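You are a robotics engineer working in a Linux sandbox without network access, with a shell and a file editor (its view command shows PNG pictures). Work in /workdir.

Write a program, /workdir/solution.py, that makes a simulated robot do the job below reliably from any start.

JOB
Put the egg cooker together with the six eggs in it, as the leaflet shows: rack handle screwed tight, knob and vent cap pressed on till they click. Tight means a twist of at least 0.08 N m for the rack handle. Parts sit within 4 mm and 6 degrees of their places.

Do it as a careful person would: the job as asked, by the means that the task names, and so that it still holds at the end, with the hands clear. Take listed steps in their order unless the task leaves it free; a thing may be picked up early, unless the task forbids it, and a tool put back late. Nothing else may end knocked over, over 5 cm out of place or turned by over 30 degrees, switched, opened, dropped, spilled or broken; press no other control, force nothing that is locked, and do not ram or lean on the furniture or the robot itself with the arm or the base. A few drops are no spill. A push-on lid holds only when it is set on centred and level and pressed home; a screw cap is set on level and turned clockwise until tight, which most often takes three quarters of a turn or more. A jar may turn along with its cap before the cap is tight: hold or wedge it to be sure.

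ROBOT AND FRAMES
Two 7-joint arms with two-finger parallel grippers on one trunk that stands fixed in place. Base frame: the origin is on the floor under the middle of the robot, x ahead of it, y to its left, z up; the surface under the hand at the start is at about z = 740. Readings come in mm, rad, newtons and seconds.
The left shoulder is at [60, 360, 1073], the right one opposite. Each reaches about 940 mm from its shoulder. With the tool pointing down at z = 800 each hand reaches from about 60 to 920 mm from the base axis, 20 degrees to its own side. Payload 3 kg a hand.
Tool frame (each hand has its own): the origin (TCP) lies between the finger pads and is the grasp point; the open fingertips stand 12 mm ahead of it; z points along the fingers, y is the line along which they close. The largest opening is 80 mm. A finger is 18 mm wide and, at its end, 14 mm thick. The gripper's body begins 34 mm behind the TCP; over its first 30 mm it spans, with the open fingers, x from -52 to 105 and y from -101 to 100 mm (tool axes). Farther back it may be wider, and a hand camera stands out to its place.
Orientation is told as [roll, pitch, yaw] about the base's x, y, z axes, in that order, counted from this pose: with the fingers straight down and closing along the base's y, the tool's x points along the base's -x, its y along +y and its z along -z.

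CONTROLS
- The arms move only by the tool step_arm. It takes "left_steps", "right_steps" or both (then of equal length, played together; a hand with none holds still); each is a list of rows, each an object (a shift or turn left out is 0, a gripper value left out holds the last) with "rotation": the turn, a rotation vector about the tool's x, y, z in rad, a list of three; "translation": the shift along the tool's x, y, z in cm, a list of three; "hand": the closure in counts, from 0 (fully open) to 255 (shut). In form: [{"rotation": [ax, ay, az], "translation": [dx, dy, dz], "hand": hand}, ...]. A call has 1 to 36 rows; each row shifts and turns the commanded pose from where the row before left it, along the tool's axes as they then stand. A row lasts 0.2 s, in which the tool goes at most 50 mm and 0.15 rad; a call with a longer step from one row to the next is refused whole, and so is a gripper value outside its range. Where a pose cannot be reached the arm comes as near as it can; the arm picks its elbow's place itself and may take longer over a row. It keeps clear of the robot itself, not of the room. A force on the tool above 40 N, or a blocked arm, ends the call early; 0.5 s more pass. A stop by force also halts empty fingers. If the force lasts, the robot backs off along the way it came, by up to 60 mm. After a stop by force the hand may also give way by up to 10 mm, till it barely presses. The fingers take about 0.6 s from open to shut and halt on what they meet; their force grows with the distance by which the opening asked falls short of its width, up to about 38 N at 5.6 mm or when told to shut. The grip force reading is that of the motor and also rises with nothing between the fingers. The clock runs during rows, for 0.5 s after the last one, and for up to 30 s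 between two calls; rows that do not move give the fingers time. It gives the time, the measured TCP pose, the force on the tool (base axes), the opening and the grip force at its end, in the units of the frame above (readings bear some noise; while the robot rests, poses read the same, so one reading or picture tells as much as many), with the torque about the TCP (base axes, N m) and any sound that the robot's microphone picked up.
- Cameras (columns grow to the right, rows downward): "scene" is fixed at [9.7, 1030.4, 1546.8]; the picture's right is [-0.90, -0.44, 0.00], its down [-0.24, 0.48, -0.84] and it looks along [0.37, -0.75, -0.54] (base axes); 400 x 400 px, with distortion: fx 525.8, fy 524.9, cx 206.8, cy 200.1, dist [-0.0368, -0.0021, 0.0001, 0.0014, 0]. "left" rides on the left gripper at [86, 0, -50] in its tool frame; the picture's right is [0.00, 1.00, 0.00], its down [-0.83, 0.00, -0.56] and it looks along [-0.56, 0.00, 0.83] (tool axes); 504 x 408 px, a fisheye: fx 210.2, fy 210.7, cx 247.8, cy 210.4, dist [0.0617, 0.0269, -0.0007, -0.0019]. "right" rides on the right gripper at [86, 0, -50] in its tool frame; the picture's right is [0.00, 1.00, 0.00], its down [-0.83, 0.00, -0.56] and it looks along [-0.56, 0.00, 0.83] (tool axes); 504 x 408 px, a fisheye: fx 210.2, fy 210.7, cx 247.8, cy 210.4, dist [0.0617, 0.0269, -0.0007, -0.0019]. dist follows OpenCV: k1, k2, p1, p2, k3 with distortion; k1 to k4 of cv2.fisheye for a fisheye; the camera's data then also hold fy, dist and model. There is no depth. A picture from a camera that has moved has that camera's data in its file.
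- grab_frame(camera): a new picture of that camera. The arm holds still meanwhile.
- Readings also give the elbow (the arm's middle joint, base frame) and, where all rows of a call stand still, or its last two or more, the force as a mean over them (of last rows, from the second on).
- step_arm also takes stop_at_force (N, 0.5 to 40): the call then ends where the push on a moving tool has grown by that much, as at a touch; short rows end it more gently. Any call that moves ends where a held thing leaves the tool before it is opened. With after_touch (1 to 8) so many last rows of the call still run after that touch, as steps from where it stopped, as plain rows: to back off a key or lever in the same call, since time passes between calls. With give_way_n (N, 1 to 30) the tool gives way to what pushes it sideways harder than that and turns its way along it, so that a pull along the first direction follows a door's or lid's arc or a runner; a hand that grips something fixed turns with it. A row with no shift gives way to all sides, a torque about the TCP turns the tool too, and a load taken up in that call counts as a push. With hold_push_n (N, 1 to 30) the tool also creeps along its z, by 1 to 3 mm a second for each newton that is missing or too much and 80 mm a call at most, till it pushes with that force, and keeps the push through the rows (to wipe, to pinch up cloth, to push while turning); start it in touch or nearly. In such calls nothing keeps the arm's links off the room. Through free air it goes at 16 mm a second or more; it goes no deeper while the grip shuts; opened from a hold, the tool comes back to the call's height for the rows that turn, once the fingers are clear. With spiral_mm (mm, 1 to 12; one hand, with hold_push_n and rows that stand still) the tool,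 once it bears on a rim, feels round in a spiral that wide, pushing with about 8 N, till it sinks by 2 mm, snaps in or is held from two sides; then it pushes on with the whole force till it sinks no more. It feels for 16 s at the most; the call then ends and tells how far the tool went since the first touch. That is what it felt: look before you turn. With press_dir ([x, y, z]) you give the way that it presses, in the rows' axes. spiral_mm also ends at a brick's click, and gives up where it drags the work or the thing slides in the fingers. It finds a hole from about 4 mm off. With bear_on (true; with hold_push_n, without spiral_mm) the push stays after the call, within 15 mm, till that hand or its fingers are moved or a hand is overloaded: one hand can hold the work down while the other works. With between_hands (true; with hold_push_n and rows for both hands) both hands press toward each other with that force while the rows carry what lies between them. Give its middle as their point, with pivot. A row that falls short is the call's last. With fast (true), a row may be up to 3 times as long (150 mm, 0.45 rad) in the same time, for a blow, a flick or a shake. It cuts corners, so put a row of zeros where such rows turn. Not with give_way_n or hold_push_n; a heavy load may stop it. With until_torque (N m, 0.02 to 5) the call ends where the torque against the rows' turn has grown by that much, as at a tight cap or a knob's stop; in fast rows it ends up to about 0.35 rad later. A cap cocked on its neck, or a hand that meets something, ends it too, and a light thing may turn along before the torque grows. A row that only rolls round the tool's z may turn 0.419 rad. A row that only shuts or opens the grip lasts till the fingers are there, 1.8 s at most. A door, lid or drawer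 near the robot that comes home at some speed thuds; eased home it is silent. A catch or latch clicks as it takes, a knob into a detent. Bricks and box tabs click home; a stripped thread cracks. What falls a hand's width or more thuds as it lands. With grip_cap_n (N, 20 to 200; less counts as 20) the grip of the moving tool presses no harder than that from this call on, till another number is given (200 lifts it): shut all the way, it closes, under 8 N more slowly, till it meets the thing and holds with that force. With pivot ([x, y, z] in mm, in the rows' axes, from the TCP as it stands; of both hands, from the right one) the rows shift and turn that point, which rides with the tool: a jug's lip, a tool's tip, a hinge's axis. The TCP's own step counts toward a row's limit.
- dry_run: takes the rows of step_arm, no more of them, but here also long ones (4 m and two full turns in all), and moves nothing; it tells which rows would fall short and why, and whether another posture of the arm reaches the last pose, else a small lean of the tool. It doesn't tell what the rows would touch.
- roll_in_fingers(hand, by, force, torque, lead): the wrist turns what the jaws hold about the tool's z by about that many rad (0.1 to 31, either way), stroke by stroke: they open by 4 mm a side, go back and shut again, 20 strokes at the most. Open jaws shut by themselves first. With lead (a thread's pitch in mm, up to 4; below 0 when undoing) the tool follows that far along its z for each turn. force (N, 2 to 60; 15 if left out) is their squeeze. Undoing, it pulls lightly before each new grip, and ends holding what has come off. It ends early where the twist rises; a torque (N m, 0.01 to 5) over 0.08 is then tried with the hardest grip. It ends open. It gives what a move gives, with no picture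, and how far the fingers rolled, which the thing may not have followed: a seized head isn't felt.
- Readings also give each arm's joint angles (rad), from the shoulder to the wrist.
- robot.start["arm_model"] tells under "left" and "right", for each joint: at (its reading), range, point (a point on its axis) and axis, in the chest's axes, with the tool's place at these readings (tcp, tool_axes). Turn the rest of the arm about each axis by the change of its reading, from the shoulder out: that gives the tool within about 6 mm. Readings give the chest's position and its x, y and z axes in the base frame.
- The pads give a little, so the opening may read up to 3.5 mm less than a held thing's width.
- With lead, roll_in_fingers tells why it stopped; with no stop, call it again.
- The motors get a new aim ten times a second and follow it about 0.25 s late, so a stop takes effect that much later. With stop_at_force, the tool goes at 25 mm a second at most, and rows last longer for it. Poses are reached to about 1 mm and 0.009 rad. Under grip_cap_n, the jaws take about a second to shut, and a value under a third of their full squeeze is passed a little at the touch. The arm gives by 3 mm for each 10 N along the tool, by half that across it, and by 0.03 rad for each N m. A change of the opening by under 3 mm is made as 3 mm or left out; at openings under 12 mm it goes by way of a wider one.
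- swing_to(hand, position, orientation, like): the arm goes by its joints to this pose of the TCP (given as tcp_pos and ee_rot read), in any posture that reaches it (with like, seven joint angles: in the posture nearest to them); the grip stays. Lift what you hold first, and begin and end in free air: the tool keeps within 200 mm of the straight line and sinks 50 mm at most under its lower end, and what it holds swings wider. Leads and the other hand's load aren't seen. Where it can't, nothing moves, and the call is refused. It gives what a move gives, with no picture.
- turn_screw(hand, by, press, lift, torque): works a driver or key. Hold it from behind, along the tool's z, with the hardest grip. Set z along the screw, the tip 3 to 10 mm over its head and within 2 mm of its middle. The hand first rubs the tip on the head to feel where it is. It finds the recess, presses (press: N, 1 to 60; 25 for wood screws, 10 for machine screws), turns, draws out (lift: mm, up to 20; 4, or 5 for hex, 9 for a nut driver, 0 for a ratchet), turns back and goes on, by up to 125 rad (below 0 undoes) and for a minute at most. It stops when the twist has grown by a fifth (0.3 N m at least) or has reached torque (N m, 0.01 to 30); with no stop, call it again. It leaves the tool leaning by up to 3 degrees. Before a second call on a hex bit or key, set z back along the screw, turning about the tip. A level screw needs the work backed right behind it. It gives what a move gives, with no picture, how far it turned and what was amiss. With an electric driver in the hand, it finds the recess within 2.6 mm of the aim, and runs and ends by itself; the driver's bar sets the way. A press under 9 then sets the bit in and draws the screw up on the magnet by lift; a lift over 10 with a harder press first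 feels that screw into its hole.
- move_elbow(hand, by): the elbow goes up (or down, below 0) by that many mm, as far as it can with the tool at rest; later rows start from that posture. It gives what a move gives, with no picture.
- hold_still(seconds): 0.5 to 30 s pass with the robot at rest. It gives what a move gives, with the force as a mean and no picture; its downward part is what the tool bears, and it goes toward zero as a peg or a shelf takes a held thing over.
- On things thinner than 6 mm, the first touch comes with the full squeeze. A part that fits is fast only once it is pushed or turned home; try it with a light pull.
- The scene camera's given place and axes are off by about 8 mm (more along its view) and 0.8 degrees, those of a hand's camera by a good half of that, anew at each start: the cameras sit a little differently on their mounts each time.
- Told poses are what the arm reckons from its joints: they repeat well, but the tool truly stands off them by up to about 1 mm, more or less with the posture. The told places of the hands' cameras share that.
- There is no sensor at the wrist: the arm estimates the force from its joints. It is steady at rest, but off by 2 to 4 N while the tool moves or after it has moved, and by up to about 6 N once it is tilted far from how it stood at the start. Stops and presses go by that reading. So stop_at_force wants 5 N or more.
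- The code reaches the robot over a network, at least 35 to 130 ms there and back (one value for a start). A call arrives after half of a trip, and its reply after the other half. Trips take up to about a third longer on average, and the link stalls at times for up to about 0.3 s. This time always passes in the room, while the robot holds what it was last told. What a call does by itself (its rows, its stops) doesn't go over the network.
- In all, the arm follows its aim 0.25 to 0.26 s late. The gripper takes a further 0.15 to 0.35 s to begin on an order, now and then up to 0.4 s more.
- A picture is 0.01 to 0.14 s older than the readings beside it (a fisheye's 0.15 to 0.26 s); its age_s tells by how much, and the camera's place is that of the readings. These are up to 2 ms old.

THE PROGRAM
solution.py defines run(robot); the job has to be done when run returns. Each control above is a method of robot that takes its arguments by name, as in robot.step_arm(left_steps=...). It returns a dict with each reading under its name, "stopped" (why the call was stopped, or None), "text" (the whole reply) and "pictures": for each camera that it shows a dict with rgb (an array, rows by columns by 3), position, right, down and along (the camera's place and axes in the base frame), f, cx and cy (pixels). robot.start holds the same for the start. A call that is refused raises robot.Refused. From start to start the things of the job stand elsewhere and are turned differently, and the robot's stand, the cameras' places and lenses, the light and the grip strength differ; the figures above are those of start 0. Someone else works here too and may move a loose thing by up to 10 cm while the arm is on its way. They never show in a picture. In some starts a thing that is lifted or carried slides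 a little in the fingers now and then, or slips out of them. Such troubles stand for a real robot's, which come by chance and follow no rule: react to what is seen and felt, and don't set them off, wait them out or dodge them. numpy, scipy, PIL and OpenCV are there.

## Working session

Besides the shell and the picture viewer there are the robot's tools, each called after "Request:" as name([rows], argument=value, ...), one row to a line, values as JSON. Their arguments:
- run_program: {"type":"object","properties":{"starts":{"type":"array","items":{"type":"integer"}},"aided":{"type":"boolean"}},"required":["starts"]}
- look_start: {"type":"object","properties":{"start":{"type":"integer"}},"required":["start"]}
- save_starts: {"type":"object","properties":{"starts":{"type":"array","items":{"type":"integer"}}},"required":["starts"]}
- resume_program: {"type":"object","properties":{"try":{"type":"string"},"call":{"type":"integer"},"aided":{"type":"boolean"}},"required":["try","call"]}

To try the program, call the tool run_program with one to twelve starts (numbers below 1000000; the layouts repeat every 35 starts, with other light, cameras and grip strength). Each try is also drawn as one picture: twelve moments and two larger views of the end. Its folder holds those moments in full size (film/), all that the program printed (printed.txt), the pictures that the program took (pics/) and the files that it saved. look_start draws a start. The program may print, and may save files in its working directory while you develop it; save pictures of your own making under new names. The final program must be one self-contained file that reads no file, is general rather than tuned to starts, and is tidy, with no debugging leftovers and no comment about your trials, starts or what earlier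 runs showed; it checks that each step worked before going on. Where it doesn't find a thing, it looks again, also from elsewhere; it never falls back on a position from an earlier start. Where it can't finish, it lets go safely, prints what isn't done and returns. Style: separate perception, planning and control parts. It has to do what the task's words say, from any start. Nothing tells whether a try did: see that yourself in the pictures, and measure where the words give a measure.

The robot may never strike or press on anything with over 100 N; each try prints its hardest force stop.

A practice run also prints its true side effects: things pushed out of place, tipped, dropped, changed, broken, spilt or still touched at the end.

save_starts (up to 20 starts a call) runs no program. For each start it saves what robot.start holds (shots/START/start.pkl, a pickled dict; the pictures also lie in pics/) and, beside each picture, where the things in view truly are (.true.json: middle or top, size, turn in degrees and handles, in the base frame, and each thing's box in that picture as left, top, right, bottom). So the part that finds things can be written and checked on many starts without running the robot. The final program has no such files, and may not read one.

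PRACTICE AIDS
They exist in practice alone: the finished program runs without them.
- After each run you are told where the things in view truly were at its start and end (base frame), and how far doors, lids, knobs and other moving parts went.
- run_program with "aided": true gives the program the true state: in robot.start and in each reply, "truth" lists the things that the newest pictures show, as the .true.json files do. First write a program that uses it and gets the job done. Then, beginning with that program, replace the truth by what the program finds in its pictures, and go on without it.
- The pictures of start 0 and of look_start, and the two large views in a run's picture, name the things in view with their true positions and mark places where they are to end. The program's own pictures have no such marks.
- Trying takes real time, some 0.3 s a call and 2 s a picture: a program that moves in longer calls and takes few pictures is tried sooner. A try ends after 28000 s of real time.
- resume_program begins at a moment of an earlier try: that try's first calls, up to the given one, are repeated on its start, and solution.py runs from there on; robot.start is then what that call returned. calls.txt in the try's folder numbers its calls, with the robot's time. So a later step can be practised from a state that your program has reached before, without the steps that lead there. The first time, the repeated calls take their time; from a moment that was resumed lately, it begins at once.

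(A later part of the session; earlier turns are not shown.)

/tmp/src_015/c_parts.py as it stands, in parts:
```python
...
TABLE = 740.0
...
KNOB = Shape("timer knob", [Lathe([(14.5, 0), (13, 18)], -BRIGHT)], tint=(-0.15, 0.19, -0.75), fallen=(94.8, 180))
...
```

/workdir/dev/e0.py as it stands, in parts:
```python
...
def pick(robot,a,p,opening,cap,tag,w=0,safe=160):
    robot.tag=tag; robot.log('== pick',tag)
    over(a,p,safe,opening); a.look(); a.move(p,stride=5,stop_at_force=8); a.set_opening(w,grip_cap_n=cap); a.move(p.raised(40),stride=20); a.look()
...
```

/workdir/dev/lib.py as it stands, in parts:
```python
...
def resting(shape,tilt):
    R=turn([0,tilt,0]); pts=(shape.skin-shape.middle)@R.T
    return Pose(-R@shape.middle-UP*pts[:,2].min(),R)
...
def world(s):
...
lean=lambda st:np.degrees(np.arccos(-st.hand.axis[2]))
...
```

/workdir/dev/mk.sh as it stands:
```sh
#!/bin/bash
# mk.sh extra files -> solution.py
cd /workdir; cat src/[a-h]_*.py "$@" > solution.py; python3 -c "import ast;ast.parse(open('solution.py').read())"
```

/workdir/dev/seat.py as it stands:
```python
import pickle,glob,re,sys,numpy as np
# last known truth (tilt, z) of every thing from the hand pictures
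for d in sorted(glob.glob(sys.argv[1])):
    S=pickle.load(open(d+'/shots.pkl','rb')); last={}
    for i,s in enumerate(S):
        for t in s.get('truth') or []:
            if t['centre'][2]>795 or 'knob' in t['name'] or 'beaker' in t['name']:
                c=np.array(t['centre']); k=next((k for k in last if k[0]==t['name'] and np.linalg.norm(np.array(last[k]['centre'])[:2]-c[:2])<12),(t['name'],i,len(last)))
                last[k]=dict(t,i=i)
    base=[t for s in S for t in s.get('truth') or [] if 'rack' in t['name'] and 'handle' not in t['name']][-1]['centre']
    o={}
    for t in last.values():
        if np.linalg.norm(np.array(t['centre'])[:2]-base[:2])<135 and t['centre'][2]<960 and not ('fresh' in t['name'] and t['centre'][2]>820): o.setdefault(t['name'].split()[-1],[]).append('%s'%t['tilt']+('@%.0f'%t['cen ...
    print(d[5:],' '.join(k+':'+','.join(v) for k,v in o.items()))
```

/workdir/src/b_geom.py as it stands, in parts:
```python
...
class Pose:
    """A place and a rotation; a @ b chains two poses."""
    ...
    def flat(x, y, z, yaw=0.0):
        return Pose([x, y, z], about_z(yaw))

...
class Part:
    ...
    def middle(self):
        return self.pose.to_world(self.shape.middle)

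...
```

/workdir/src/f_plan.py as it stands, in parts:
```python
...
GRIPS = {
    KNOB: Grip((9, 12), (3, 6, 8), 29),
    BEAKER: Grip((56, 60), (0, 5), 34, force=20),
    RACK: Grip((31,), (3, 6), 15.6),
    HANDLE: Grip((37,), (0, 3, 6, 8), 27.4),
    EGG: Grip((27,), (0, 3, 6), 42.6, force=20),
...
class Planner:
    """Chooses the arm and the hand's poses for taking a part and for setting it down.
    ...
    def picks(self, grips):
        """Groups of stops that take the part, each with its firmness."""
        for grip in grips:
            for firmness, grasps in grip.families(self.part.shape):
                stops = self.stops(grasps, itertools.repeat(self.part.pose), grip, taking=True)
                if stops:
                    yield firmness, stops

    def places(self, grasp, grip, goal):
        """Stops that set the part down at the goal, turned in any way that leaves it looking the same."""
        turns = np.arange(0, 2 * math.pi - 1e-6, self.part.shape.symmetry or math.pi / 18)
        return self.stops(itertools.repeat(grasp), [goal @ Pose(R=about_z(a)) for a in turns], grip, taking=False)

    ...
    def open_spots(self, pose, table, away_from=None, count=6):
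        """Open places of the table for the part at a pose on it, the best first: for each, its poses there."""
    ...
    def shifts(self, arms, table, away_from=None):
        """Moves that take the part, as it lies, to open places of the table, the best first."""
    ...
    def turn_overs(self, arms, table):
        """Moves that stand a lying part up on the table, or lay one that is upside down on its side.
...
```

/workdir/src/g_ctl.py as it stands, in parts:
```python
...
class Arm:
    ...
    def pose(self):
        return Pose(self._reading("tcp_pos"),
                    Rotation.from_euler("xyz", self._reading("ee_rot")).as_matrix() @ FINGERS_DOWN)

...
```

```bash
cd /workdir && grep -n -B6 -A6 "grip_cap_n.* w 36.4" runs/01[34]_*/log.txt | cut -c1-220; cat > dev/q6.py <<'E'
exec(open('/workdir/dev/lib.py').read())
def br(m): return 'NONE' if m is None else '%s c%.1f/%.1f l%.0f/%.0f'%(m.arm.side[0],m.pick.clearance,m.place.clearance,lean(m.pick),lean(m.place))
s,S=0,KNOB
P,bare,cl,arms,steps=world(s); p=[p for p in P if p.shape is S][0]; p.pose=Pose.flat(*p.middle[:2],TABLE,1.0)@S.resting(S.all_tilts[1])
O=[q for q in P if q is not p]; pl=Planner(p,O,cl); m=next(pl.shifts(arms,bare)); p.pose=m.place.part_pose; print(p.middle,p.pose.axis)
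pl=Planner(p,O,cl)
print(sorted({(round(lean(x)),float(x.clearance)) for f,st in pl.picks([GRIPS[S]]) for x in st}))
print([br(m) for m in pl.turn_overs(arms,bare)])
E
OMP_NUM_THREADS=1 python3 dev/q6.py
```

```text
runs/014_start18/log.txt-817-> plan egg seat right 17.4 [(6.0, array([622., -26., 828.]), 24, 85), (6.0, array([544., 111., 818.]), 0, 94)]
runs/014_start18/log.txt-818-#534 step r 11  t1485.2 [622.9, -24.9, 878.6] [4.1, -23.7, 83.3] F [-0.3, -1.2, 1.3] w 53.3 g 0.1  
runs/014_start18/log.txt-819-#535 shot 178 right 
runs/014_start18/log.txt-820->   locate egg 0.55 [ 0.4  3.7 -0.3] [-0.   0.  -1.6]
runs/014_start18/log.txt-821-#536 step r 2  t1486.4 [622.2, -21.8, 873.1] [3.5, -24.0, 84.0] F [0.8, -1.0, -0.4] w 53.3 g 0.0  
runs/014_start18/log.txt-822-#537 step r 11 {'stop_at_force': 8} t1489.2 [623.0, -22.8, 828.8] [3.6, -23.6, 84.0] F [1.0, -1.4, -0.2] w 53.3 g 0.1  
runs/014_start18/log.txt:823:#538 step r 1 {'grip_cap_n': 20} t1491.3 [622.3, -22.7, 828.3] [3.8, -23.6, 83.6] F [-0.6, -0.6, -0.3] w 36.4 g 16.4  
runs/014_start18/log.txt-824-#539 step r 1  t1492.5 [622.4, -22.7, 828.3] [3.8, -23.6, 83.6] F [0.0, -0.4, -0.3] w 53.3 g 0.1  
runs/014_start18/log.txt-825-#540 step r 5  t1494.1 [623.0, -22.9, 848.1] [3.7, -23.6, 83.6] F [0.1, -0.9, 0.0] w 53.3 g 0.0  
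runs/014_start18/log.txt-826-#541 step r 3  t1495.3 [622.2, -22.7, 873.0] [3.7, -23.6, 83.6] F [0.4, -1.0, -0.7] w 53.3 g 0.1  
runs/014_start18/log.txt-827-> TROUBLE the fingers missed the egg
runs/014_start18/log.txt-828-#542 step r 18  t1499.5 [401.4, -520.7, 1078.9] [0.0, -0.3, 0.3] F [0.9, -0.7, -0.5] w 53.3 g 0.1  
runs/014_start18/log.txt-829-#543 swin r 0 {'position': [400.0, -520.0, 1080.0], 'orientation': [0, 0, 0], 'like': [-0.43932782792904934, -0.5426319612238995, 6.263543402019565e-07, 2.5801161586487007, -9.695428488944413
[340.   135.   753.71] [ 0.54  0.84 -0.08]
[(5, 6.0), (5, 9.0), (5, 12.0), (5, 18.0), (11, 12.0), (11, 18.0), (15, 18.0), (25, 12.0), (25, 18.0), (35, 6.0), (35, 9.0), (35, 12.0), (45, 12.0)]
[]
```

```bash
cd /workdir && cat >> dev/q6.py <<'E'
pose=Pose.flat(*p.middle[:2],TABLE+8)@S.resting(0.4)
for poses in pl.open_spots(pose,bare,count=2):
    print(len(poses),poses[0].p)
    for g in poses[::3]:
        print(sorted({(round(lean(st[0])),round(lean(x)),float(x.clearance)) for f,st in pl.picks([GRIPS[S]]) for x in pl.places(st[0].grasp,st[0].grip,g)}))
E
OMP_NUM_THREADS=1 python3 dev/q6.py | tail -12; OMP_NUM_THREADS=1 python3 dev/q5.py | head -3
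```

```text
[(5, 6.0), (5, 9.0), (5, 12.0), (5, 18.0), (11, 12.0), (11, 18.0), (15, 18.0), (25, 12.0), (25, 18.0), (35, 6.0), (35, 9.0), (35, 12.0), (45, 12.0)]
[]
12 [321.5  135.   753.65]
[(35, 37, 18.0), (35, 38, 18.0)]
[(35, 38, 12.0)]
[]
[]
12 [396.5  120.   753.65]
[(35, 37, 6.0), (35, 38, 3.0), (35, 38, 6.0)]
[]
[]
[]
timer knob 95 0 [(25, -1), (25, 1), (35, 1), (45, 1)] ['NONE', 'l c18.0/18.0 l25/59', 'l c18.0/18.0 l45/28', 'l c18.0/18.0 l45/28']
timer knob 95 1.5 [(25, -1), (25, 1), (35, 1), (45, 1)] ['NONE', 'l c18.0/18.0 l25/59', 'r c18.0/18.0 l45/27', 'r c18.0/18.0 l45/27']
timer knob 95 3 [(25, -1), (25, 1), (35, 1), (45, 1)] ['NONE', 'NONE', 'r c18.0/18.0 l45/27', 'l c18.0/18.0 l15/57']
```

```bash
cd /workdir && ls shots | tr '\n' ' '; rm dev/clut*.pkl; export OMP_NUM_THREADS=1; (timeout 575 python3 dev/t3.py "[22,18,16,14,12,10,8,6,4,2,0,20]" > /tmp/t0.txt 2>&1 & timeout 575 python3 dev/t3.py "[23,21,19,17,15,13,11,9,7,5,3,1]" > /tmp/t1.txt 2>&1; wait; cat /tmp/t0.txt /tmp/t1.txt)
```

```text
0 1 10 11 12 13 14 15 16 17 18 19 2 20 21 22 23 3 4 5 6 7 8 9 22 50s max 15s ng cup r c18.0/9.0 l10/10 [766. -60.]->[490.  75. 756.]; r tier l c18.0/18.0 l0/0 [738. 213.]->[580. 225. 799.];
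18 30s max 9s egg l c6.0/18.0 l0/0 [ 530. -173.]->[430. 240. 768.];
16 30s max 12s r tier l c18.0/18.0 l0/0 [586. 145.]->[565. 180. 799.]; handleE l c6.0/18.0 l10/10 [ 435. -249.]->[340.  90. 752.];
14 26s max 9s ng cup r c12.0/18.0 l10/10 [718.  70.]->[385. 195. 756.];
12 24s max 8s 
10 27s max 9s 
8 36s max 11s ng cup l c4.5/18.0 l30/30 [854.  63.]->[610. 285. 756.];
6 29s max 8s ng cup l c18.0/6.0 l30/30 [859.  -3.]->[490. 135. 756.];
4 25s max 8s handleE l c9.0/18.0 l1/1 [ 442. -207.]->[400. 165. 752.];
2 24s max 7s 
0 26s max 7s handleE r c9.0/18.0 l10/10 [ 380. -186.]->[355. 135. 752.];
20 25s max 8s 
23 28s max 9s 
21 26s max 9s 
19 25s max 9s 
17 24s max 8s 
15 25s max 8s 
13 27s max 8s handleE l c9.0/18.0 l1/1 [ 525. -254.]->[460.  90. 752.];
11 31s max 10s 
9 34s max 6s ng cup r c9.0/18.0 l30/30 [849. -75.]->[ 490. -120.  756.]; ng cup l c12.0/18.0 l0/0 [761.  29.]->[ 490. -225.  756.];
7 30s max 13s ng cup r c12.0/4.5 l0/0 [716.  59.]->[ 565. -120.  756.];
5 26s max 10s 
3 25s max 8s handleE l c9.0/18.0 l1/1 [ 503. -148.]->[430. 180. 752.];
1 26s max 8s 
```

```bash
cd /workdir && dev/mk.sh dev/dbg.py && python3 -m pyflakes solution.py 2>&1 | head
```

```text
python3.13: No module named pyflakes
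```

Request:
run_program(starts=[4,7,16,18,21,22,23,8], aided=true)

```text
start 4: the program ran to its end; ended at 737 s after 325 calls; force stops 0; side effects: none; picture: runs/016_start4/film.png
truly, at the start (base frame, mm): egg cooker base middle [481.0, -42.0, 768.0], turned -87.0 degrees; egg rack middle [449.0, 189.0, 765.0], turned -82.0 degrees; fresh egg middle [403.0, -291.0, 772.0], turned -95.0 degrees; fresh egg middle [475.0, -298.0, 772.0], turned -95.0 degrees; fresh egg middle [397.0, -353.0, 772.0], turned -95.0 degrees; fresh egg middle [469.0, -360.0, 772.0], turned -95.0 degrees; fresh egg middle [391.0, -415.0, 772.0], turned -95.0 degrees; fresh egg middle [463.0, -422.0, 772.0], turned -95.0 degrees; upper tier middle [700.0, 205.0, 799.0], turned 81.0 degrees; poaching cup middle [649.0, 24.0, 756.0], turned -103.0 degrees; poaching cup middle [659.0, -56.0, 756.0], turned -87.0 degrees; poaching cup middle [663.0, -135.0, 756.0], turned -91.0 degrees; poaching cup middle [746.0, -144.0, 756.0], turned -32.0 degrees; cooker lid middle [668.0, -345.0, 778.0], turned -83.0 degrees; water beaker middle [763.0, 57.0, 773.0], turned 2.0 degrees; rack handle middle [441.0, -207.0, 752.0], turned -19.0 degrees
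truly, at the end (base frame, mm): egg cooker base middle [481.0, -43.0, 768.0], turned -86.0 degrees; egg rack middle [513.0, -40.0, 805.0], turned -85.0 degrees; fresh egg middle [473.0, 17.0, 813.0], turned -34.0 degrees; fresh egg middle [553.0, -97.0, 813.0], turned -57.0 degrees; fresh egg middle [548.0, -37.0, 813.0], turned -100.0 degrees; fresh egg middle [483.0, -103.0, 813.0], turned -20.0 degrees; fresh egg middle [478.0, -43.0, 813.0], turned -96.0 degrees; upper tier middle [514.0, -40.0, 847.0], turned 94.0 degrees; poaching cup middle [543.0, 13.0, 878.0], turned -109.0 degrees; poaching cup middle [551.0, -88.0, 878.0], turned -75.0 degrees; poaching cup middle [486.0, -93.0, 878.0], turned -91.0 degrees; poaching cup middle [478.0, 8.0, 878.0], turned -39.0 degrees; cooker lid middle [516.0, -40.0, 914.0], turned -86.0 degrees; water beaker middle [402.0, -89.0, 787.0], turned 26.0 degrees; steam vent cap middle [516.0, -40.0, 954.0], turned 50.0 degrees; timer knob middle [400.0, -10.0, 779.0], turned -32.0 degrees

start 7: the program ran to its end; ended at 770 s after 357 calls; force stops 0; side effects: none; picture: runs/016_start7/film.png
truly, at the start (base frame, mm): egg cooker base middle [548.0, 40.0, 768.0], turned -90.0 degrees; egg rack middle [500.0, 272.0, 765.0], turned 89.0 degrees; fresh egg middle [508.0, -185.0, 772.0], turned -98.0 degrees; fresh egg middle [579.0, -196.0, 772.0], turned -98.0 degrees; fresh egg middle [499.0, -247.0, 772.0], turned -98.0 degrees; fresh egg middle [571.0, -257.0, 772.0], turned -98.0 degrees; fresh egg middle [490.0, -308.0, 772.0], turned -98.0 degrees; fresh egg middle [562.0, -318.0, 772.0], turned -98.0 degrees; upper tier middle [722.0, 301.0, 799.0], turned -91.0 degrees; poaching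 cup middle [821.0, -45.0, 756.0], turned -40.0 degrees; poaching cup middle [796.0, 111.0, 756.0], turned 1.0 degrees; poaching cup middle [716.0, 60.0, 756.0], turned -10.0 degrees; poaching cup middle [723.0, -19.0, 756.0], turned -176.0 degrees; cooker lid middle [743.0, -276.0, 778.0], turned 6.0 degrees; water beaker middle [640.0, -115.0, 773.0], turned -74.0 degrees; rack handle middle [430.0, -108.0, 752.0], turned -76.0 degrees
truly, at the end (base frame, mm): egg cooker base middle [544.0, 41.0, 768.0], turned -89.0 degrees; egg rack middle [577.0, 43.0, 805.0], turned 91.0 degrees; fresh egg middle [612.0, 43.0, 813.0], turned -96.0 degrees; fresh egg middle [541.0, 102.0, 813.0], turned -43.0 degrees; fresh egg middle [543.0, -18.0, 813.0], turned -176.0 degrees; fresh egg middle [542.0, 43.0, 813.0], turned 65.0 degrees; fresh egg middle [613.0, -17.0, 813.0], turned -54.0 degrees; upper tier middle [577.0, 40.0, 847.0], turned -89.0 degrees; poaching cup middle [543.0, 90.0, 878.0], turned -37.0 degrees; poaching cup middle [610.0, 91.0, 878.0], turned -102.0 degrees; poaching cup middle [545.0, -11.0, 878.0], turned 13.0 degrees; poaching cup middle [610.0, -9.0, 878.0], turned -176.0 degrees; cooker lid middle [578.0, 41.0, 914.0], turned 91.0 degrees; water beaker middle [464.0, 0.0, 787.0], turned -55.0 degrees; steam vent cap middle [578.0, 41.0, 954.0], turned -45.0 degrees; timer knob middle [466.0, 78.0, 779.0], turned -140.0 degrees

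start 16: the program ran to its end; ended at 1533 s after 539 calls; force stops 0; side effects: ec egg2 broken; picture: runs/016_start16/film.png
truly, at the start (base frame, mm): egg cooker base middle [447.0, -110.0, 768.0], turned -90.0 degrees; egg rack middle [381.0, 139.0, 765.0], turned -87.0 degrees; fresh egg middle [376.0, -334.0, 772.0], turned -99.0 degrees; fresh egg middle [447.0, -346.0, 772.0], turned -99.0 degrees; fresh egg middle [366.0, -396.0, 772.0], turned -99.0 degrees; fresh egg middle [437.0, -407.0, 772.0], turned -99.0 degrees; fresh egg middle [356.0, -457.0, 772.0], turned -99.0 degrees; fresh egg middle [428.0, -468.0, 772.0], turned -99.0 degrees; upper tier middle [585.0, 146.0, 799.0], turned -88.0 degrees; poaching cup middle [701.0, -192.0, 756.0], turned -163.0 degrees; poaching cup middle [655.0, -100.0, 756.0], turned -122.0 degrees; poaching cup middle [712.0, -301.0, 756.0], turned -171.0 degrees; poaching cup middle [725.0, 85.0, 756.0], turned 98.0 degrees; cooker lid middle [579.0, -360.0, 778.0], turned -91.0 degrees; water beaker middle [317.0, -264.0, 773.0], turned -156.0 degrees; rack handle middle [434.0, -248.0, 752.0], turned 175.0 degrees
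truly, at the end (base frame, mm): egg cooker base middle [447.0, -110.0, 768.0], turned -90.0 degrees; egg rack middle [480.0, -109.0, 805.0], turned -89.0 degrees; fresh egg middle [513.0, -49.0, 813.0], turned -108.0 degrees; fresh egg middle [516.0, -169.0, 813.0], turned -53.0 degrees; fresh egg middle [5546.0, -20401.0, -60000.0], turned -84.0 degrees; fresh egg middle [446.0, -170.0, 813.0], turned -158.0 degrees; fresh egg middle [445.0, -110.0, 813.0], turned 104.0 degrees; fresh egg middle [515.0, -109.0, 813.0], turned -4.0 degrees; upper tier middle [566.0, 180.0, 799.0], turned 2.0 degrees; poaching cup middle [701.0, -192.0, 756.0], turned -163.0 degrees; poaching cup middle [655.0, -100.0, 756.0], turned -122.0 degrees; poaching cup middle [712.0, -301.0, 756.0], turned -171.0 degrees; poaching cup middle [725.0, 85.0, 756.0], turned 98.0 degrees; cooker lid middle [579.0, -360.0, 778.0], turned -91.0 degrees; water beaker middle [366.0, -151.0, 787.0], turned -118.0 degrees; rack handle middle [480.0, -109.0, 843.0], turned -155.0 degrees
Stopped: there is no way to go on with the egg. Not in place: egg, upper tier, poaching cup, lid, vent cap.

start 18: the program ran to its end; ended at 841 s after 372 calls; force stops 0; side effects: none; picture: runs/016_start18/film.png
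truly, at the start (base frame, mm): egg cooker base middle [553.0, 54.0, 768.0], turned -87.0 degrees; egg rack middle [500.0, 299.0, 765.0], turned -88.0 degrees; fresh egg middle [458.0, -177.0, 772.0], turned -86.0 degrees; fresh egg middle [530.0, -173.0, 772.0], turned -86.0 degrees; fresh egg middle [437.0, -100.0, 768.0], turned 87.0 degrees; fresh egg middle [534.0, -234.0, 772.0], turned -86.0 degrees; fresh egg middle [466.0, -301.0, 772.0], turned -86.0 degrees; fresh egg middle [538.0, -296.0, 772.0], turned -86.0 degrees; upper tier middle [740.0, 304.0, 799.0], turned 15.0 degrees; poaching cup middle [733.0, 130.0, 756.0], turned 103.0 degrees; poaching cup middle [711.0, -17.0, 756.0], turned -90.0 degrees; poaching cup middle [806.0, 14.0, 756.0], turned -74.0 degrees; poaching cup middle [836.0, -72.0, 756.0], turned -6.0 degrees; cooker lid middle [713.0, -242.0, 778.0], turned 105.0 degrees; water beaker middle [590.0, -90.0, 773.0], turned -92.0 degrees; rack handle middle [525.0, -91.0, 752.0], turned 27.0 degrees
truly, at the end (base frame, mm): egg cooker base middle [551.0, 55.0, 768.0], turned -87.0 degrees; egg rack middle [583.0, 56.0, 805.0], turned -86.0 degrees; fresh egg middle [614.0, 118.0, 813.0], turned -108.0 degrees; fresh egg middle [548.0, 54.0, 813.0], turned -130.0 degrees; fresh egg middle [618.0, 58.0, 813.0], turned 61.0 degrees; fresh egg middle [622.0, -1.0, 812.0], turned -56.0 degrees; fresh egg middle [544.0, 114.0, 813.0], turned -80.0 degrees; fresh egg middle [552.0, -6.0, 813.0], turned -159.0 degrees; upper tier middle [585.0, 56.0, 847.0], turned 93.0 degrees; poaching cup middle [550.0, 104.0, 878.0], turned 127.0 degrees; poaching cup middle [622.0, 8.0, 878.0], turned -16.0 degrees; poaching cup middle [556.0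, 4.0, 878.0], turned 176.0 degrees; poaching cup middle [614.0, 109.0, 878.0], turned 10.0 degrees; cooker lid middle [586.0, 57.0, 914.0], turned 93.0 degrees; water beaker middle [471.0, 10.0, 787.0], turned -40.0 degrees; steam vent cap middle [586.0, 57.0, 954.0], turned -123.0 degrees

start 21: the program ran to its end; ended at 506 s after 200 calls; force stops 0; side effects: none; picture: runs/016_start21/film.png
truly, at the start (base frame, mm): egg cooker base middle [403.0, 39.0, 768.0], turned -91.0 degrees; egg rack middle [351.0, 293.0, 765.0], turned 178.0 degrees; fresh egg middle [288.0, -117.0, 768.0], turned 24.0 degrees; fresh egg middle [409.0, -187.0, 772.0], turned -93.0 degrees; fresh egg middle [334.0, -245.0, 772.0], turned -93.0 degrees; fresh egg middle [406.0, -249.0, 772.0], turned -93.0 degrees; fresh egg middle [253.0, -280.0, 768.0], turned -53.0 degrees; fresh egg middle [403.0, -311.0, 772.0], turned -93.0 degrees; upper tier middle [542.0, 290.0, 799.0], turned -92.0 degrees; poaching cup middle [564.0, 124.0, 756.0], turned 11.0 degrees; poaching cup middle [682.0, -102.0, 756.0], turned 125.0 degrees; poaching cup middle [567.0, -50.0, 756.0], turned -90.0 degrees; poaching cup middle [685.0, 233.0, 756.0], turned 87.0 degrees; cooker lid middle [541.0, -196.0, 778.0], turned 93.0 degrees; water beaker middle [432.0, -112.0, 773.0], turned -90.0 degrees; rack handle middle [379.0, -110.0, 752.0], turned -137.0 degrees
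truly, at the end (base frame, mm): egg cooker base middle [405.0, 36.0, 768.0], turned -90.0 degrees; egg rack middle [436.0, 36.0, 805.0], turned -89.0 degrees; fresh egg middle [401.0, 35.0, 813.0], turned 98.0 degrees; fresh egg middle [409.0, -187.0, 772.0], turned -93.0 degrees; fresh egg middle [334.0, -245.0, 772.0], turned -93.0 degrees; fresh egg middle [406.0, -249.0, 772.0], turned -93.0 degrees; fresh egg middle [253.0, -280.0, 768.0], turned -53.0 degrees; fresh egg middle [403.0, -311.0, 772.0], turned -93.0 degrees; upper tier middle [542.0, 290.0, 799.0], turned -92.0 degrees; poaching cup middle [564.0, 124.0, 756.0], turned 11.0 degrees; poaching cup middle [682.0, -102.0, 756.0], turned 125.0 degrees; poaching cup middle [567.0, -50.0, 756.0], turned -90.0 degrees; poaching cup middle [685.0, 233.0, 756.0], turned 87.0 degrees; cooker lid middle [610.0, -345.0, 778.0], turned 92.0 degrees; water beaker middle [324.0, -5.0, 787.0], turned -90.0 degrees; rack handle middle [436.0, 36.0, 843.0], turned 167.0 degrees
Stopped: the left arm fell short. Not in place: egg, upper tier, poaching cup, lid, vent cap.

start 22: the program ran to its end; ended at 1177 s after 473 calls; force stops 0; side effects: none; picture: runs/016_start22/film.png
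truly, at the start (base frame, mm): egg cooker base middle [611.0, -54.0, 768.0], turned -90.0 degrees; egg rack middle [525.0, 217.0, 765.0], turned -89.0 degrees; fresh egg middle [535.0, -276.0, 772.0], turned -102.0 degrees; fresh egg middle [606.0, -291.0, 772.0], turned -102.0 degrees; fresh egg middle [522.0, -337.0, 772.0], turned -102.0 degrees; fresh egg middle [593.0, -352.0, 772.0], turned -102.0 degrees; fresh egg middle [509.0, -397.0, 772.0], turned -102.0 degrees; fresh egg middle [580.0, -412.0, 772.0], turned -102.0 degrees; upper tier middle [738.0, 214.0, 799.0], turned 89.0 degrees; poaching cup middle [790.0, 42.0, 756.0], turned -94.0 degrees; poaching cup middle [767.0, -60.0, 756.0], turned -90.0 degrees; poaching cup middle [814.0, -146.0, 756.0], turned 100.0 degrees; poaching cup middle [883.0, -275.0, 756.0], turned 104.0 degrees; cooker lid middle [737.0, -322.0, 778.0], turned -88.0 degrees; water beaker middle [844.0, -39.0, 773.0], turned -166.0 degrees; rack handle middle [568.0, -196.0, 752.0], turned 159.0 degrees
truly, at the end (base frame, mm): egg cooker base middle [613.0, -54.0, 768.0], turned -90.0 degrees; egg rack middle [645.0, -55.0, 805.0], turned -89.0 degrees; fresh egg middle [609.0, 5.0, 813.0], turned 137.0 degrees; fresh egg middle [680.0, -115.0, 813.0], turned -53.0 degrees; fresh egg middle [610.0, -115.0, 813.0], turned -27.0 degrees; fresh egg middle [610.0, -55.0, 813.0], turned -103.0 degrees; fresh egg middle [679.0, 5.0, 812.0], turned 1.0 degrees; upper tier middle [645.0, -55.0, 847.0], turned 90.0 degrees; poaching cup middle [614.0, -5.0, 878.0], turned 157.0 degrees; poaching cup middle [678.0, -105.0, 878.0], turned 28.0 degrees; poaching cup middle [678.0, -4.0, 878.0], turned 97.0 degrees; poaching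 cup middle [613.0, -105.0, 878.0], turned -127.0 degrees; cooker lid middle [646.0, -54.0, 914.0], turned -90.0 degrees; water beaker middle [530.0, -95.0, 787.0], turned 172.0 degrees; steam vent cap middle [646.0, -54.0, 954.0], turned -111.0 degrees; timer knob middle [873.0, -15.0, 749.0], turned 22.0 degrees
Stopped: there is no way to go on with the timer knob. Not in place: timer knob.

start 23: the program ran to its end; ended at 1058 s after 452 calls; force stops 0; side effects: none; picture: runs/016_start23/film.png
truly, at the start (base frame, mm): egg cooker base middle [504.0, 48.0, 768.0], turned -94.0 degrees; egg rack middle [457.0, 290.0, 765.0], turned -87.0 degrees; fresh egg middle [673.0, 64.0, 768.0], turned 156.0 degrees; fresh egg middle [505.0, -184.0, 772.0], turned -95.0 degrees; fresh egg middle [428.0, -240.0, 772.0], turned -95.0 degrees; fresh egg middle [500.0, -246.0, 772.0], turned -95.0 degrees; fresh egg middle [347.0, -296.0, 768.0], turned -118.0 degrees; fresh egg middle [495.0, -308.0, 772.0], turned -95.0 degrees; upper tier middle [620.0, 311.0, 799.0], turned -90.0 degrees; poaching cup middle [677.0, 157.0, 756.0], turned -96.0 degrees; poaching cup middle [766.0, 163.0, 756.0], turned 73.0 degrees; poaching cup middle [683.0, -68.0, 756.0], turned -105.0 degrees; poaching cup middle [781.0, -21.0, 756.0], turned -82.0 degrees; cooker lid middle [634.0, -223.0, 778.0], turned -88.0 degrees; water beaker middle [795.0, -97.0, 773.0], turned 75.0 degrees; rack handle middle [440.0, -103.0, 752.0], turned -167.0 degrees
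truly, at the end (base frame, mm): egg cooker base middle [503.0, 47.0, 768.0], turned -93.0 degrees; egg rack middle [535.0, 46.0, 805.0], turned -93.0 degrees; fresh egg middle [570.0, 44.0, 813.0], turned 152.0 degrees; fresh egg middle [567.0, -15.0, 813.0], turned -144.0 degrees; fresh egg middle [497.0, -12.0, 813.0], turned -114.0 degrees; fresh egg middle [500.0, 48.0, 813.0], turned -112.0 degrees; upper tier middle [537.0, 45.0, 847.0], turned -93.0 degrees; poaching cup middle [573.0, 94.0, 878.0], turned -91.0 degrees; poaching cup middle [567.0, -8.0, 878.0], turned 76.0 degrees; poaching cup middle [501.0, -3.0, 878.0], turned -106.0 degrees; poaching cup middle [506.0, 97.0, 878.0], turned -94.0 degrees; cooker lid middle [538.0, 46.0, 914.0], turned -93.0 degrees; water beaker middle [419.0, 11.0, 787.0], turned 71.0 degrees; steam vent cap middle [538.0, 46.0, 954.0], turned 178.0 degrees; timer knob middle [427.0, 90.0, 779.0], turned 148.0 degrees; mailer left front ear middle [431.0, -593.0, 741.0], turned to -0.0 degrees (shut 90.0, open 0.0)
truly, parts that move: mailer left front ear turns from 90 (shut) to 0 (open) degrees: -0 at the start, -0 to -0 on the way, -0 at the end

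start 8: the program ran to its end; ended at 752 s after 325 calls; force stops 0; side effects: none; picture: runs/016_start8/film.png
truly, at the start (base frame, mm): egg cooker base middle [584.0, 44.0, 768.0], turned -91.0 degrees; egg rack middle [567.0, 287.0, 765.0], turned -95.0 degrees; fresh egg middle [533.0, -183.0, 772.0], turned -94.0 degrees; fresh egg middle [581.0, -104.0, 768.0], turned -87.0 degrees; fresh egg middle [530.0, -245.0, 772.0], turned -94.0 degrees; fresh egg middle [601.0, -249.0, 772.0], turned -94.0 degrees; fresh egg middle [526.0, -306.0, 772.0], turned -94.0 degrees; fresh egg middle [597.0, -311.0, 772.0], turned -94.0 degrees; upper tier middle [739.0, 295.0, 799.0], turned -86.0 degrees; poaching cup middle [756.0, 128.0, 756.0], turned -92.0 degrees; poaching cup middle [767.0, 40.0, 756.0], turned -90.0 degrees; poaching cup middle [806.0, -42.0, 756.0], turned 112.0 degrees; poaching cup middle [854.0, 63.0, 756.0], turned 126.0 degrees; cooker lid middle [776.0, -234.0, 778.0], turned -92.0 degrees; water beaker middle [638.0, -103.0, 773.0], turned -96.0 degrees; rack handle middle [482.0, -111.0, 762.0], turned -103.0 degrees
truly, at the end (base frame, mm): egg cooker base middle [586.0, 46.0, 768.0], turned -91.0 degrees; egg rack middle [618.0, 45.0, 805.0], turned -90.0 degrees; fresh egg middle [583.0, 105.0, 813.0], turned -47.0 degrees; fresh egg middle [583.0, 45.0, 813.0], turned -177.0 degrees; fresh egg middle [653.0, 45.0, 813.0], turned -96.0 degrees; fresh egg middle [653.0, -15.0, 813.0], turned -26.0 degrees; fresh egg middle [583.0, -15.0, 813.0], turned 1.0 degrees; upper tier middle [618.0, 44.0, 847.0], turned -91.0 degrees; poaching cup middle [650.0, -6.0, 878.0], turned -10.0 degrees; poaching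 cup middle [653.0, 94.0, 878.0], turned -90.0 degrees; poaching cup middle [586.0, 95.0, 878.0], turned -138.0 degrees; poaching cup middle [585.0, -6.0, 878.0], turned 129.0 degrees; cooker lid middle [618.0, 42.0, 914.0], turned -91.0 degrees; water beaker middle [504.0, 6.0, 787.0], turned -77.0 degrees; steam vent cap middle [618.0, 42.0, 954.0], turned 166.0 degrees; timer knob middle [508.0, 85.0, 779.0], turned 61.0 degrees
```

```bash
cd /workdir && python3 dev/seat.py 'runs/016_*'; for d in runs/016_*; do echo $d $(grep "^> LEAN" $d/log.txt | cut -c8- | tr '\n' ' '); grep "TROUBLE\|OTHER WAY\|SHIFT" $d/log.txt | cut -c1-130 | uniq -c | head -14; done
```

```text
016_start16 beaker:0 rack:0 handle:0@843 egg:2,1,1,1,2
016_start18 beaker:0 rack:0 handle:0@843 egg:0,0,1,0,1,0 tier:0 cup:0,0,0,0 lid:0
016_start21 beaker:0 rack:0 handle:0@843 egg:0
016_start22 beaker:0 rack:0 handle:0@843 egg:0,1,0,0,0,1 tier:0 cup:0,0,0,0 lid:0
016_start23 beaker:0 rack:0 handle:0@843 egg:1,1,2,1,2,13 tier:0 cup:0,0,0,0 lid:0
016_start4 beaker:0 rack:0 handle:0@843 egg:0,0,0,1,0,0 tier:0 cup:0,0,0,0 lid:0
016_start7 beaker:0 rack:0 handle:0@843 egg:1,4,1,1,1,1 tier:0 cup:0,0,0,0 lid:0
016_start8 beaker:0 rack:0 handle:0@843 egg:1,0,1,0,1,0 tier:0 cup:0,0,0,0 lid:0
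runs/016_start16 4.8 3.6 2.2 1.9 0.9 0.9
      1 > plan upper tier SHIFT right 26.6 [(18.0, array([586., 145., 846.]), 0, 32), (18.0, array([565., 180., 846.]), 0, 122)]
      1 > plan rack handle SHIFT left 19.6 [(6.0, array([ 434., -250.,  758.]), 10, -93), (18.0, array([340.,  89., 758.]), 10, -93)]
      1 > TROUBLE stopped in row 10 (left hand): the held thing left the tool; the commanded pose is now the measured one
      1 > TROUBLE the egg slipped out of the fingers
      1 > TROUBLE the egg isn't where it was
      8 > TROUBLE there is no way to go on with the egg
runs/016_start18 1.5 2.2 0.3 1.8 1.6 2.9
      1 > plan egg SHIFT left 25.2 [(6.0, array([ 530., -174.,  776.]), 0, -53), (18.0, array([445., 255., 773.]), 0, -53)]
      1 > TROUBLE the rack handle has shifted
      1 > plan rack handle SHIFT right 18.2 [(6.0, array([524., -90., 758.]), 20, 108), (18.0, array([ 429., -452.,  758.]), 20, 48)]
      1 > TROUBLE the upper tier isn't where it was
      1 > TROUBLE stopped in row 4 (right hand): the held thing left the tool; the commanded pose is now the measured one
      1 > TROUBLE the poaching cup slipped out of the fingers
runs/016_start21 0.7
      1 > plan lid SHIFT right 28.4 [(18.0, array([ 541., -196.,  803.]), 0, 33), (18.0, array([ 610., -345.,  803.]), 0, 33)]
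      1 > TROUBLE stopped in row 5 (left hand): the held thing left the tool; the commanded pose is now the measured one
      1 > TROUBLE the rack handle slipped out of the fingers
      2 > TROUBLE there is no way to go on with the rack handle
     11 > TROUBLE the left arm fell short
runs/016_start22 2.1 3.5 2.2 3.0 2.1 4.2 1.8
      1 > plan poaching cup SHIFT right 25.8 [(18.0, array([767., -60., 769.]), 0, -3), (18.0, array([490.,  75., 769.]), 0, 117)]
      1 > plan upper tier SHIFT left 26.8 [(18.0, array([738., 213., 846.]), 0, -1), (18.0, array([580., 225., 846.]), 0, 89)]
      1 > TROUBLE the timer knob isn't where it was
      1 > plan egg SHIFT right 22.4 [(6.0, array([609.,   6., 819.]), 8, -39), (12.0, array([ 565., -211.,  773.]), 10, 110)]
     11 > TROUBLE there is no way to go on with the timer knob
runs/016_start23 1.4 1.9 2.5 0.5 0.2 4.0
      1 > TROUBLE stopped in row 8 (right hand): the held thing left the tool; the commanded pose is now the measured one
      1 > TROUBLE the egg slipped out of the fingers
      1 > plan lid SHIFT right 28.3 [(18.0, array([ 634., -223.,  803.]), 0, 1), (18.0, array([ 715., -375.,  803.]), 0, 1)]
      1 > TROUBLE the egg has shifted
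      1 > TROUBLE the hand met something on its way to the egg
      2 > TROUBLE the egg can't be set down as it lies in the fingers
runs/016_start4 2.0 0.3 1.8 1.3 1.5 1.0
      1 > plan rack handle SHIFT left 22.0 [(9.0, array([ 442., -207.,  758.]), 1, -109), (18.0, array([415., 165., 758.]), 1, -109)]
runs/016_start7 0.8 9.5 2.0 1.0 1.3 1.2 0.9
      1 > plan poaching cup SHIFT left 23.3 [(18.0, array([796., 110., 769.]), 0, -28), (6.0, array([ 490., -105.,  769.]), 0, -58)]
      1 > plan rack handle SHIFT left 23.1 [(12.0, array([ 431., -109.,  755.]), 1, 14), (18.0, array([430., 240., 755.]), 1, 14)]
runs/016_start8 0.9 2.8 0.7 1.3 1.3 1.6
      1 > plan poaching cup SHIFT left 16.9 [(18.0, array([851.,  64., 773.]), 20, -24), (4.5, array([ 657., -118.,  773.]), 20, -144)]
```

```bash
cd /workdir && grep -h -B9 -A1 "left the tool;.*now the measured one *\(\[.*\)\?$" runs/016_start16/log.txt | head -12 | cut -c1-250; for s in 18 21 23; do echo; grep -h -B4 "^#.*left the tool" runs/016_start$s/log.txt | cut -c1-210; done
```

```text
#227 swin l 0 {'position': [400.0, 520.0, 1080.0], 'orientation': [0, 0, 0], 'like': [-0.44005126229826264, -0.543031165728205, -4.857021573610691e-07, 2.5804337584236756, -9.430527924589847e-05, 1.1043075261440003, -0.4397970258183354]} t529.1 [400.
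#228 step l 34  t536.5 [368.1, -393.8, 822.9] [0.3, -9.9, -69.8] F [1.9, -2.7, 1.5] w 52.6 g 0.0  
#229 step l 2  t537.4 [366.7, -394.6, 821.3] [-0.2, -10.1, -70.2] F [2.1, -2.3, 2.1] w 52.6 g 0.0  
#230 shot 56 left 
>   locate egg 0.79 [-0.5  1.2  0.4] [ 0.  0. -0.]
#231 step l 2  t538.7 [365.1, -393.1, 819.2] [-0.2, -10.1, -69.7] F [0.7, -1.9, 1.7] w 52.6 g 0.0  
#232 step l 10 {'stop_at_force': 8} t541.2 [366.8, -392.7, 776.3] [0.3, -9.9, -70.3] F [0.7, -2.7, 3.1] w 52.6 g 0.0  
#233 step l 1 {'grip_cap_n': 20} t542.8 [366.8, -392.7, 776.1] [0.3, -9.9, -70.3] F [0.8, -2.7, 3.0] w 41.7 g 18.4  
#234 step l 4  t544.1 [366.5, -392.8, 790.5] [0.3, -9.9, -70.3] F [1.0, -2.1, -0.1] w 41.7 g 18.3  
#235 step l 21  t547.0 [431.7, -206.7, 894.7] [0.2, -9.9, -58.9] F [0.6, -3.2, 1.6] w 9.2 g 0.1 stopped in row 10 (left hand): the held thing left the tool; the commanded pose is now the measured one [('heard', 'crash')]
> TROUBLE stopped in row 10 (left hand): the held thing left the tool; the commanded pose is now the measured one
#236 step l 1  t547.7 [431.6, -206.8, 894.7] [0.2, -10.0, -58.9] F [0.8, -3.4, 1.4] w 0.6 g 0.1  

#295 step r 2  t675.8 [833.7, -73.8, 791.5] [0.1, -10.1, 19.5] F [-0.1, -1.2, 0.9] w 66.5 g 0.0  
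#296 step r 5 {'stop_at_force': 8} t677.3 [834.1, -73.0, 776.6] [-0.2, -9.9, 19.9] F [-0.3, -0.5, 0.2] w 66.5 g 0.1  
#297 step r 1 {'grip_cap_n': 20} t678.7 [834.1, -73.0, 776.6] [-0.2, -9.9, 19.9] F [-0.3, -0.3, 0.2] w 56.1 g 19.3  
#298 step r 4  t680.1 [834.3, -73.0, 791.8] [-0.2, -9.9, 19.9] F [0.1, -0.4, -0.4] w 56.1 g 19.9  
#299 step r 18  t681.9 [820.5, -57.6, 844.1] [-0.1, -10.0, 20.8] F [0.5, 0.8, -0.2] w 21.3 g 0.1 stopped in row 4 (right hand): the held thing left the tool; the commanded pose is now the measured one 

#91 step l 2  t184.3 [389.2, -100.4, 792.7] [-9.9, 1.1, -134.4] F [1.8, -0.9, -0.8] w 37.8 g 0.1  
#92 step l 7 {'stop_at_force': 8} t186.3 [389.1, -100.2, 763.0] [-9.8, 1.1, -134.9] F [1.8, -0.5, -0.2] w 37.8 g 0.0  
#93 step l 1 {'grip_cap_n': 200} t187.4 [389.0, -100.2, 763.0] [-9.8, 1.1, -134.9] F [1.7, -0.5, -0.1] w 26.4 g 27.9  
#94 step l 4  t188.8 [389.2, -100.1, 777.8] [-9.8, 1.1, -134.9] F [0.6, -1.7, -0.6] w 26.4 g 28.1  
#95 step l 19  t190.1 [389.1, -99.3, 836.9] [-10.0, 2.0, -135.0] F [1.4, -2.2, -1.3] w 0.0 g 21.6 stopped in row 5 (left hand): the held thing left the tool; the commanded pose is now the measured one 

#183 step r 2  t452.2 [494.7, -308.9, 816.9] [0.3, 0.3, 1.7] F [0.1, 0.0, 1.3] w 53.0 g 0.0  
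#184 step r 10 {'stop_at_force': 8} t454.8 [494.8, -308.7, 776.8] [0.2, 0.0, 2.0] F [0.1, -0.6, 1.8] w 53.0 g 0.0  
#185 step r 1 {'grip_cap_n': 20} t456.4 [494.8, -308.7, 776.7] [0.2, 0.0, 2.0] F [-0.2, -0.6, 1.9] w 41.3 g 16.8  
#186 step r 4  t457.7 [495.0, -308.7, 791.6] [0.2, 0.0, 2.0] F [0.7, -0.2, -0.8] w 41.3 g 16.1  
#187 step r 24  t459.7 [534.3, -192.3, 833.5] [-0.2, -0.3, 22.5] F [0.2, 0.8, 0.3] w 37.4 g 0.0 stopped in row 8 (right hand): the held thing left the tool; the commanded pose is now the measured one 
```

```bash
cd /workdir && grep -n "TROUBLE the rack handle slipped" -A400 runs/016_start21/log.txt | grep -v "locate \(egg\|poach\|upper\|lid\|vent\)" | grep "> \|fell\|short" | cut -c1-250 | head -40; grep -n -m3 -B3 "TROUBLE the left arm fell" runs/016_start21/log.txt | cut -c1-330
```

```text
140:> TROUBLE the rack handle slipped out of the fingers
146->   locate rack 0.46 [-0.2 -1.3  0. ] [-0.  -0.  -0.5]
147->   locate base 0.56 [-2.  -0.9  0. ] [ 0.   0.  -0.1]
148->   locate rack 0.46 [1.8 0.9 0. ] [0.  0.  0.3]
153-> find rack handle 0.43 [387.5 113.9 803. ] 3.06
154-> TROUBLE there is no way to go on with the rack handle
160->   locate rack 0.51 [0.4 0.5 0. ] [-0.   0.   0.2]
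161->   locate base 0.59 [0.4 0.6 0. ] [0.  0.  0.2]
162->   locate rack 0.51 [-0.4 -0.6  0. ] [-0.  -0.  -0.2]
167-> TROUBLE there is no way to go on with the rack handle
173->   locate rack 0.44 [-0.5 -0.1  0. ] [-0.  -0.  -0.2]
174->   locate base 0.55 [-0.9 -0.2  0. ] [0.  0.  0.1]
175->   locate rack 0.46 [0.4 0.2 0. ] [0.  0.  0.3]
201->   locate rack 0.46 [2.2 0.7 0. ] [-0.  -0.  -0.1]
202->   locate base 0.6 [2.7 0.9 0. ] [ 0.  0. -0.]
203->   locate rack 0.46 [-2.7 -0.9  0. ] [ 0. -0.  0.]
217->   locate rack handle 0.36 [-1.8  1.7  0. ] [-0.   0.  -1.3]
218-> find rack handle 0.59 [ 366.8 -112.1  752. ] 1.38
219-> plan rack handle seat right 15.5 [(1.5, array([ 353., -120.,  761.]), 13, 35), (18.0, array([443.,  39., 860.]), 70, 30)]
222->   locate rack handle 0.56 [0.8 0.8 0. ] [-0.  -0.  -0.7]
229->   held rack handle [0.79 0.71 0.62] [-0.9  0.1  1.8] [-0.1  0.6 -0.1]
230->   locate rack 0.57 [-1.  -0.4 -0. ] [0.  0.  0.4]
235->   threaded 9.1 [1.8 1.3 1.7]
240->   locate rack handle 0.85 [-0.6 -0.6  1.7] [-0.5  0.7  0. ]
241-> SEATED rack handle True [-1.2 -0.9  3.4] 0.6 q3 2.389
244->   locate rack handle 0.58 [1.1 2.3 0.3] [-0.  -0.  -0.3]
249->   roll 18.885 True [436.6  37.3 859.9] None
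254->   locate rack 0.71 [-0.9  0.2  0. ] [-0.  0.  0.]
255->   locate base 0.68 [-0.2  0.2  0. ] [ 0.  0. -0.]
256->   locate rack 0.72 [ 0.2 -0.2  0. ] [0. 0. 0.]
257->   locate rack handle 0.58 [-0.  -0.4  0.8] [1.4 0.4 0. ]
258-> plan egg seat right 22.3 [(18.0, array([ 288., -115.,  773.]), 10, 80), (4.5, array([400.,  36., 818.]), 10, 151)]
269->   held egg [0.88 0.8  0.74] [-0.1  0.4 -0.3] [-0.5 -0.2 -0.1]
270->   locate rack 0.71 [-1.4 -0.1 -0.1] [-0.  -0.   0.1]
273->   touch -0.0
279-> SEATED egg True [-0.9   0.5   0.23] 1.4 q3 2.086
282->   locate rack 0.71 [ 0.7 -0.4 -0.4] [-0.  -0.  -0.1]
283->   lean 0.84 -0.4
284->   locate rack 0.65 [0.9 0.6 0.3] [0. 0. 0.]
285->   lean 0.91 -0.5
288-#176 step r 18  t472.8 [397.5, -520.5, 1078.7] [0.2, -0.4, 0.1] F [0.6, 3.6, 1.0] w 79.2 g 0.1  
289-#177 step r 2  t473.8 [400.1, -520.0, 1080.3] [-0.1, 0.0, -0.3] F [0.5, 3.5, 0.8] w 79.2 g 0.0  
290-#178 step l 30  t479.6 [276.5, -265.1, 898.0] [-0.2, -19.3, -19.9] F [1.9, -1.3, -0.2] w 53.0 g 0.1  [('left hand out of reach, approached as far as the arm can', 'row 25 (row 25: the arm would meet the other arm; short by 30.0 mm and 0.017 rad)')]
291:> TROUBLE the left arm fell short
292-#179 step l 2  t480.5 [276.7, -264.9, 899.9] [-0.3, -19.3, -19.9] F [1.7, -1.3, -1.5] w 53.0 g 0.1  
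293-#180 step l 14  t482.6 [277.0, -265.4, 923.3] [9.6, -6.3, -63.4] F [0.7, -1.1, -1.4] w 80.1 g 0.0  [('left hand out of reach, approached as far as the arm can', 'row 7 (row 7: the arm would meet the other arm; short by 4.0 mm and 0.14 rad)')]
294:> TROUBLE the left arm fell short
295-#181 step l 2  t483.6 [277.2, -265.4, 923.4] [9.6, -6.4, -63.4] F [0.8, -1.0, -1.5] w 80.1 g 0.1  
296-#182 step l 9  t484.4 [277.2, -265.4, 923.4] [9.6, -6.4, -63.4] F [0.8, -1.0, -1.5] w 80.1 g 0.1  [('left hand out of reach, approached as far as the arm can', 'row 1 (row 1: the arm would meet the other arm; short by 4.0 mm and 0.122 rad)')]
297:> TROUBLE the left arm fell short
```

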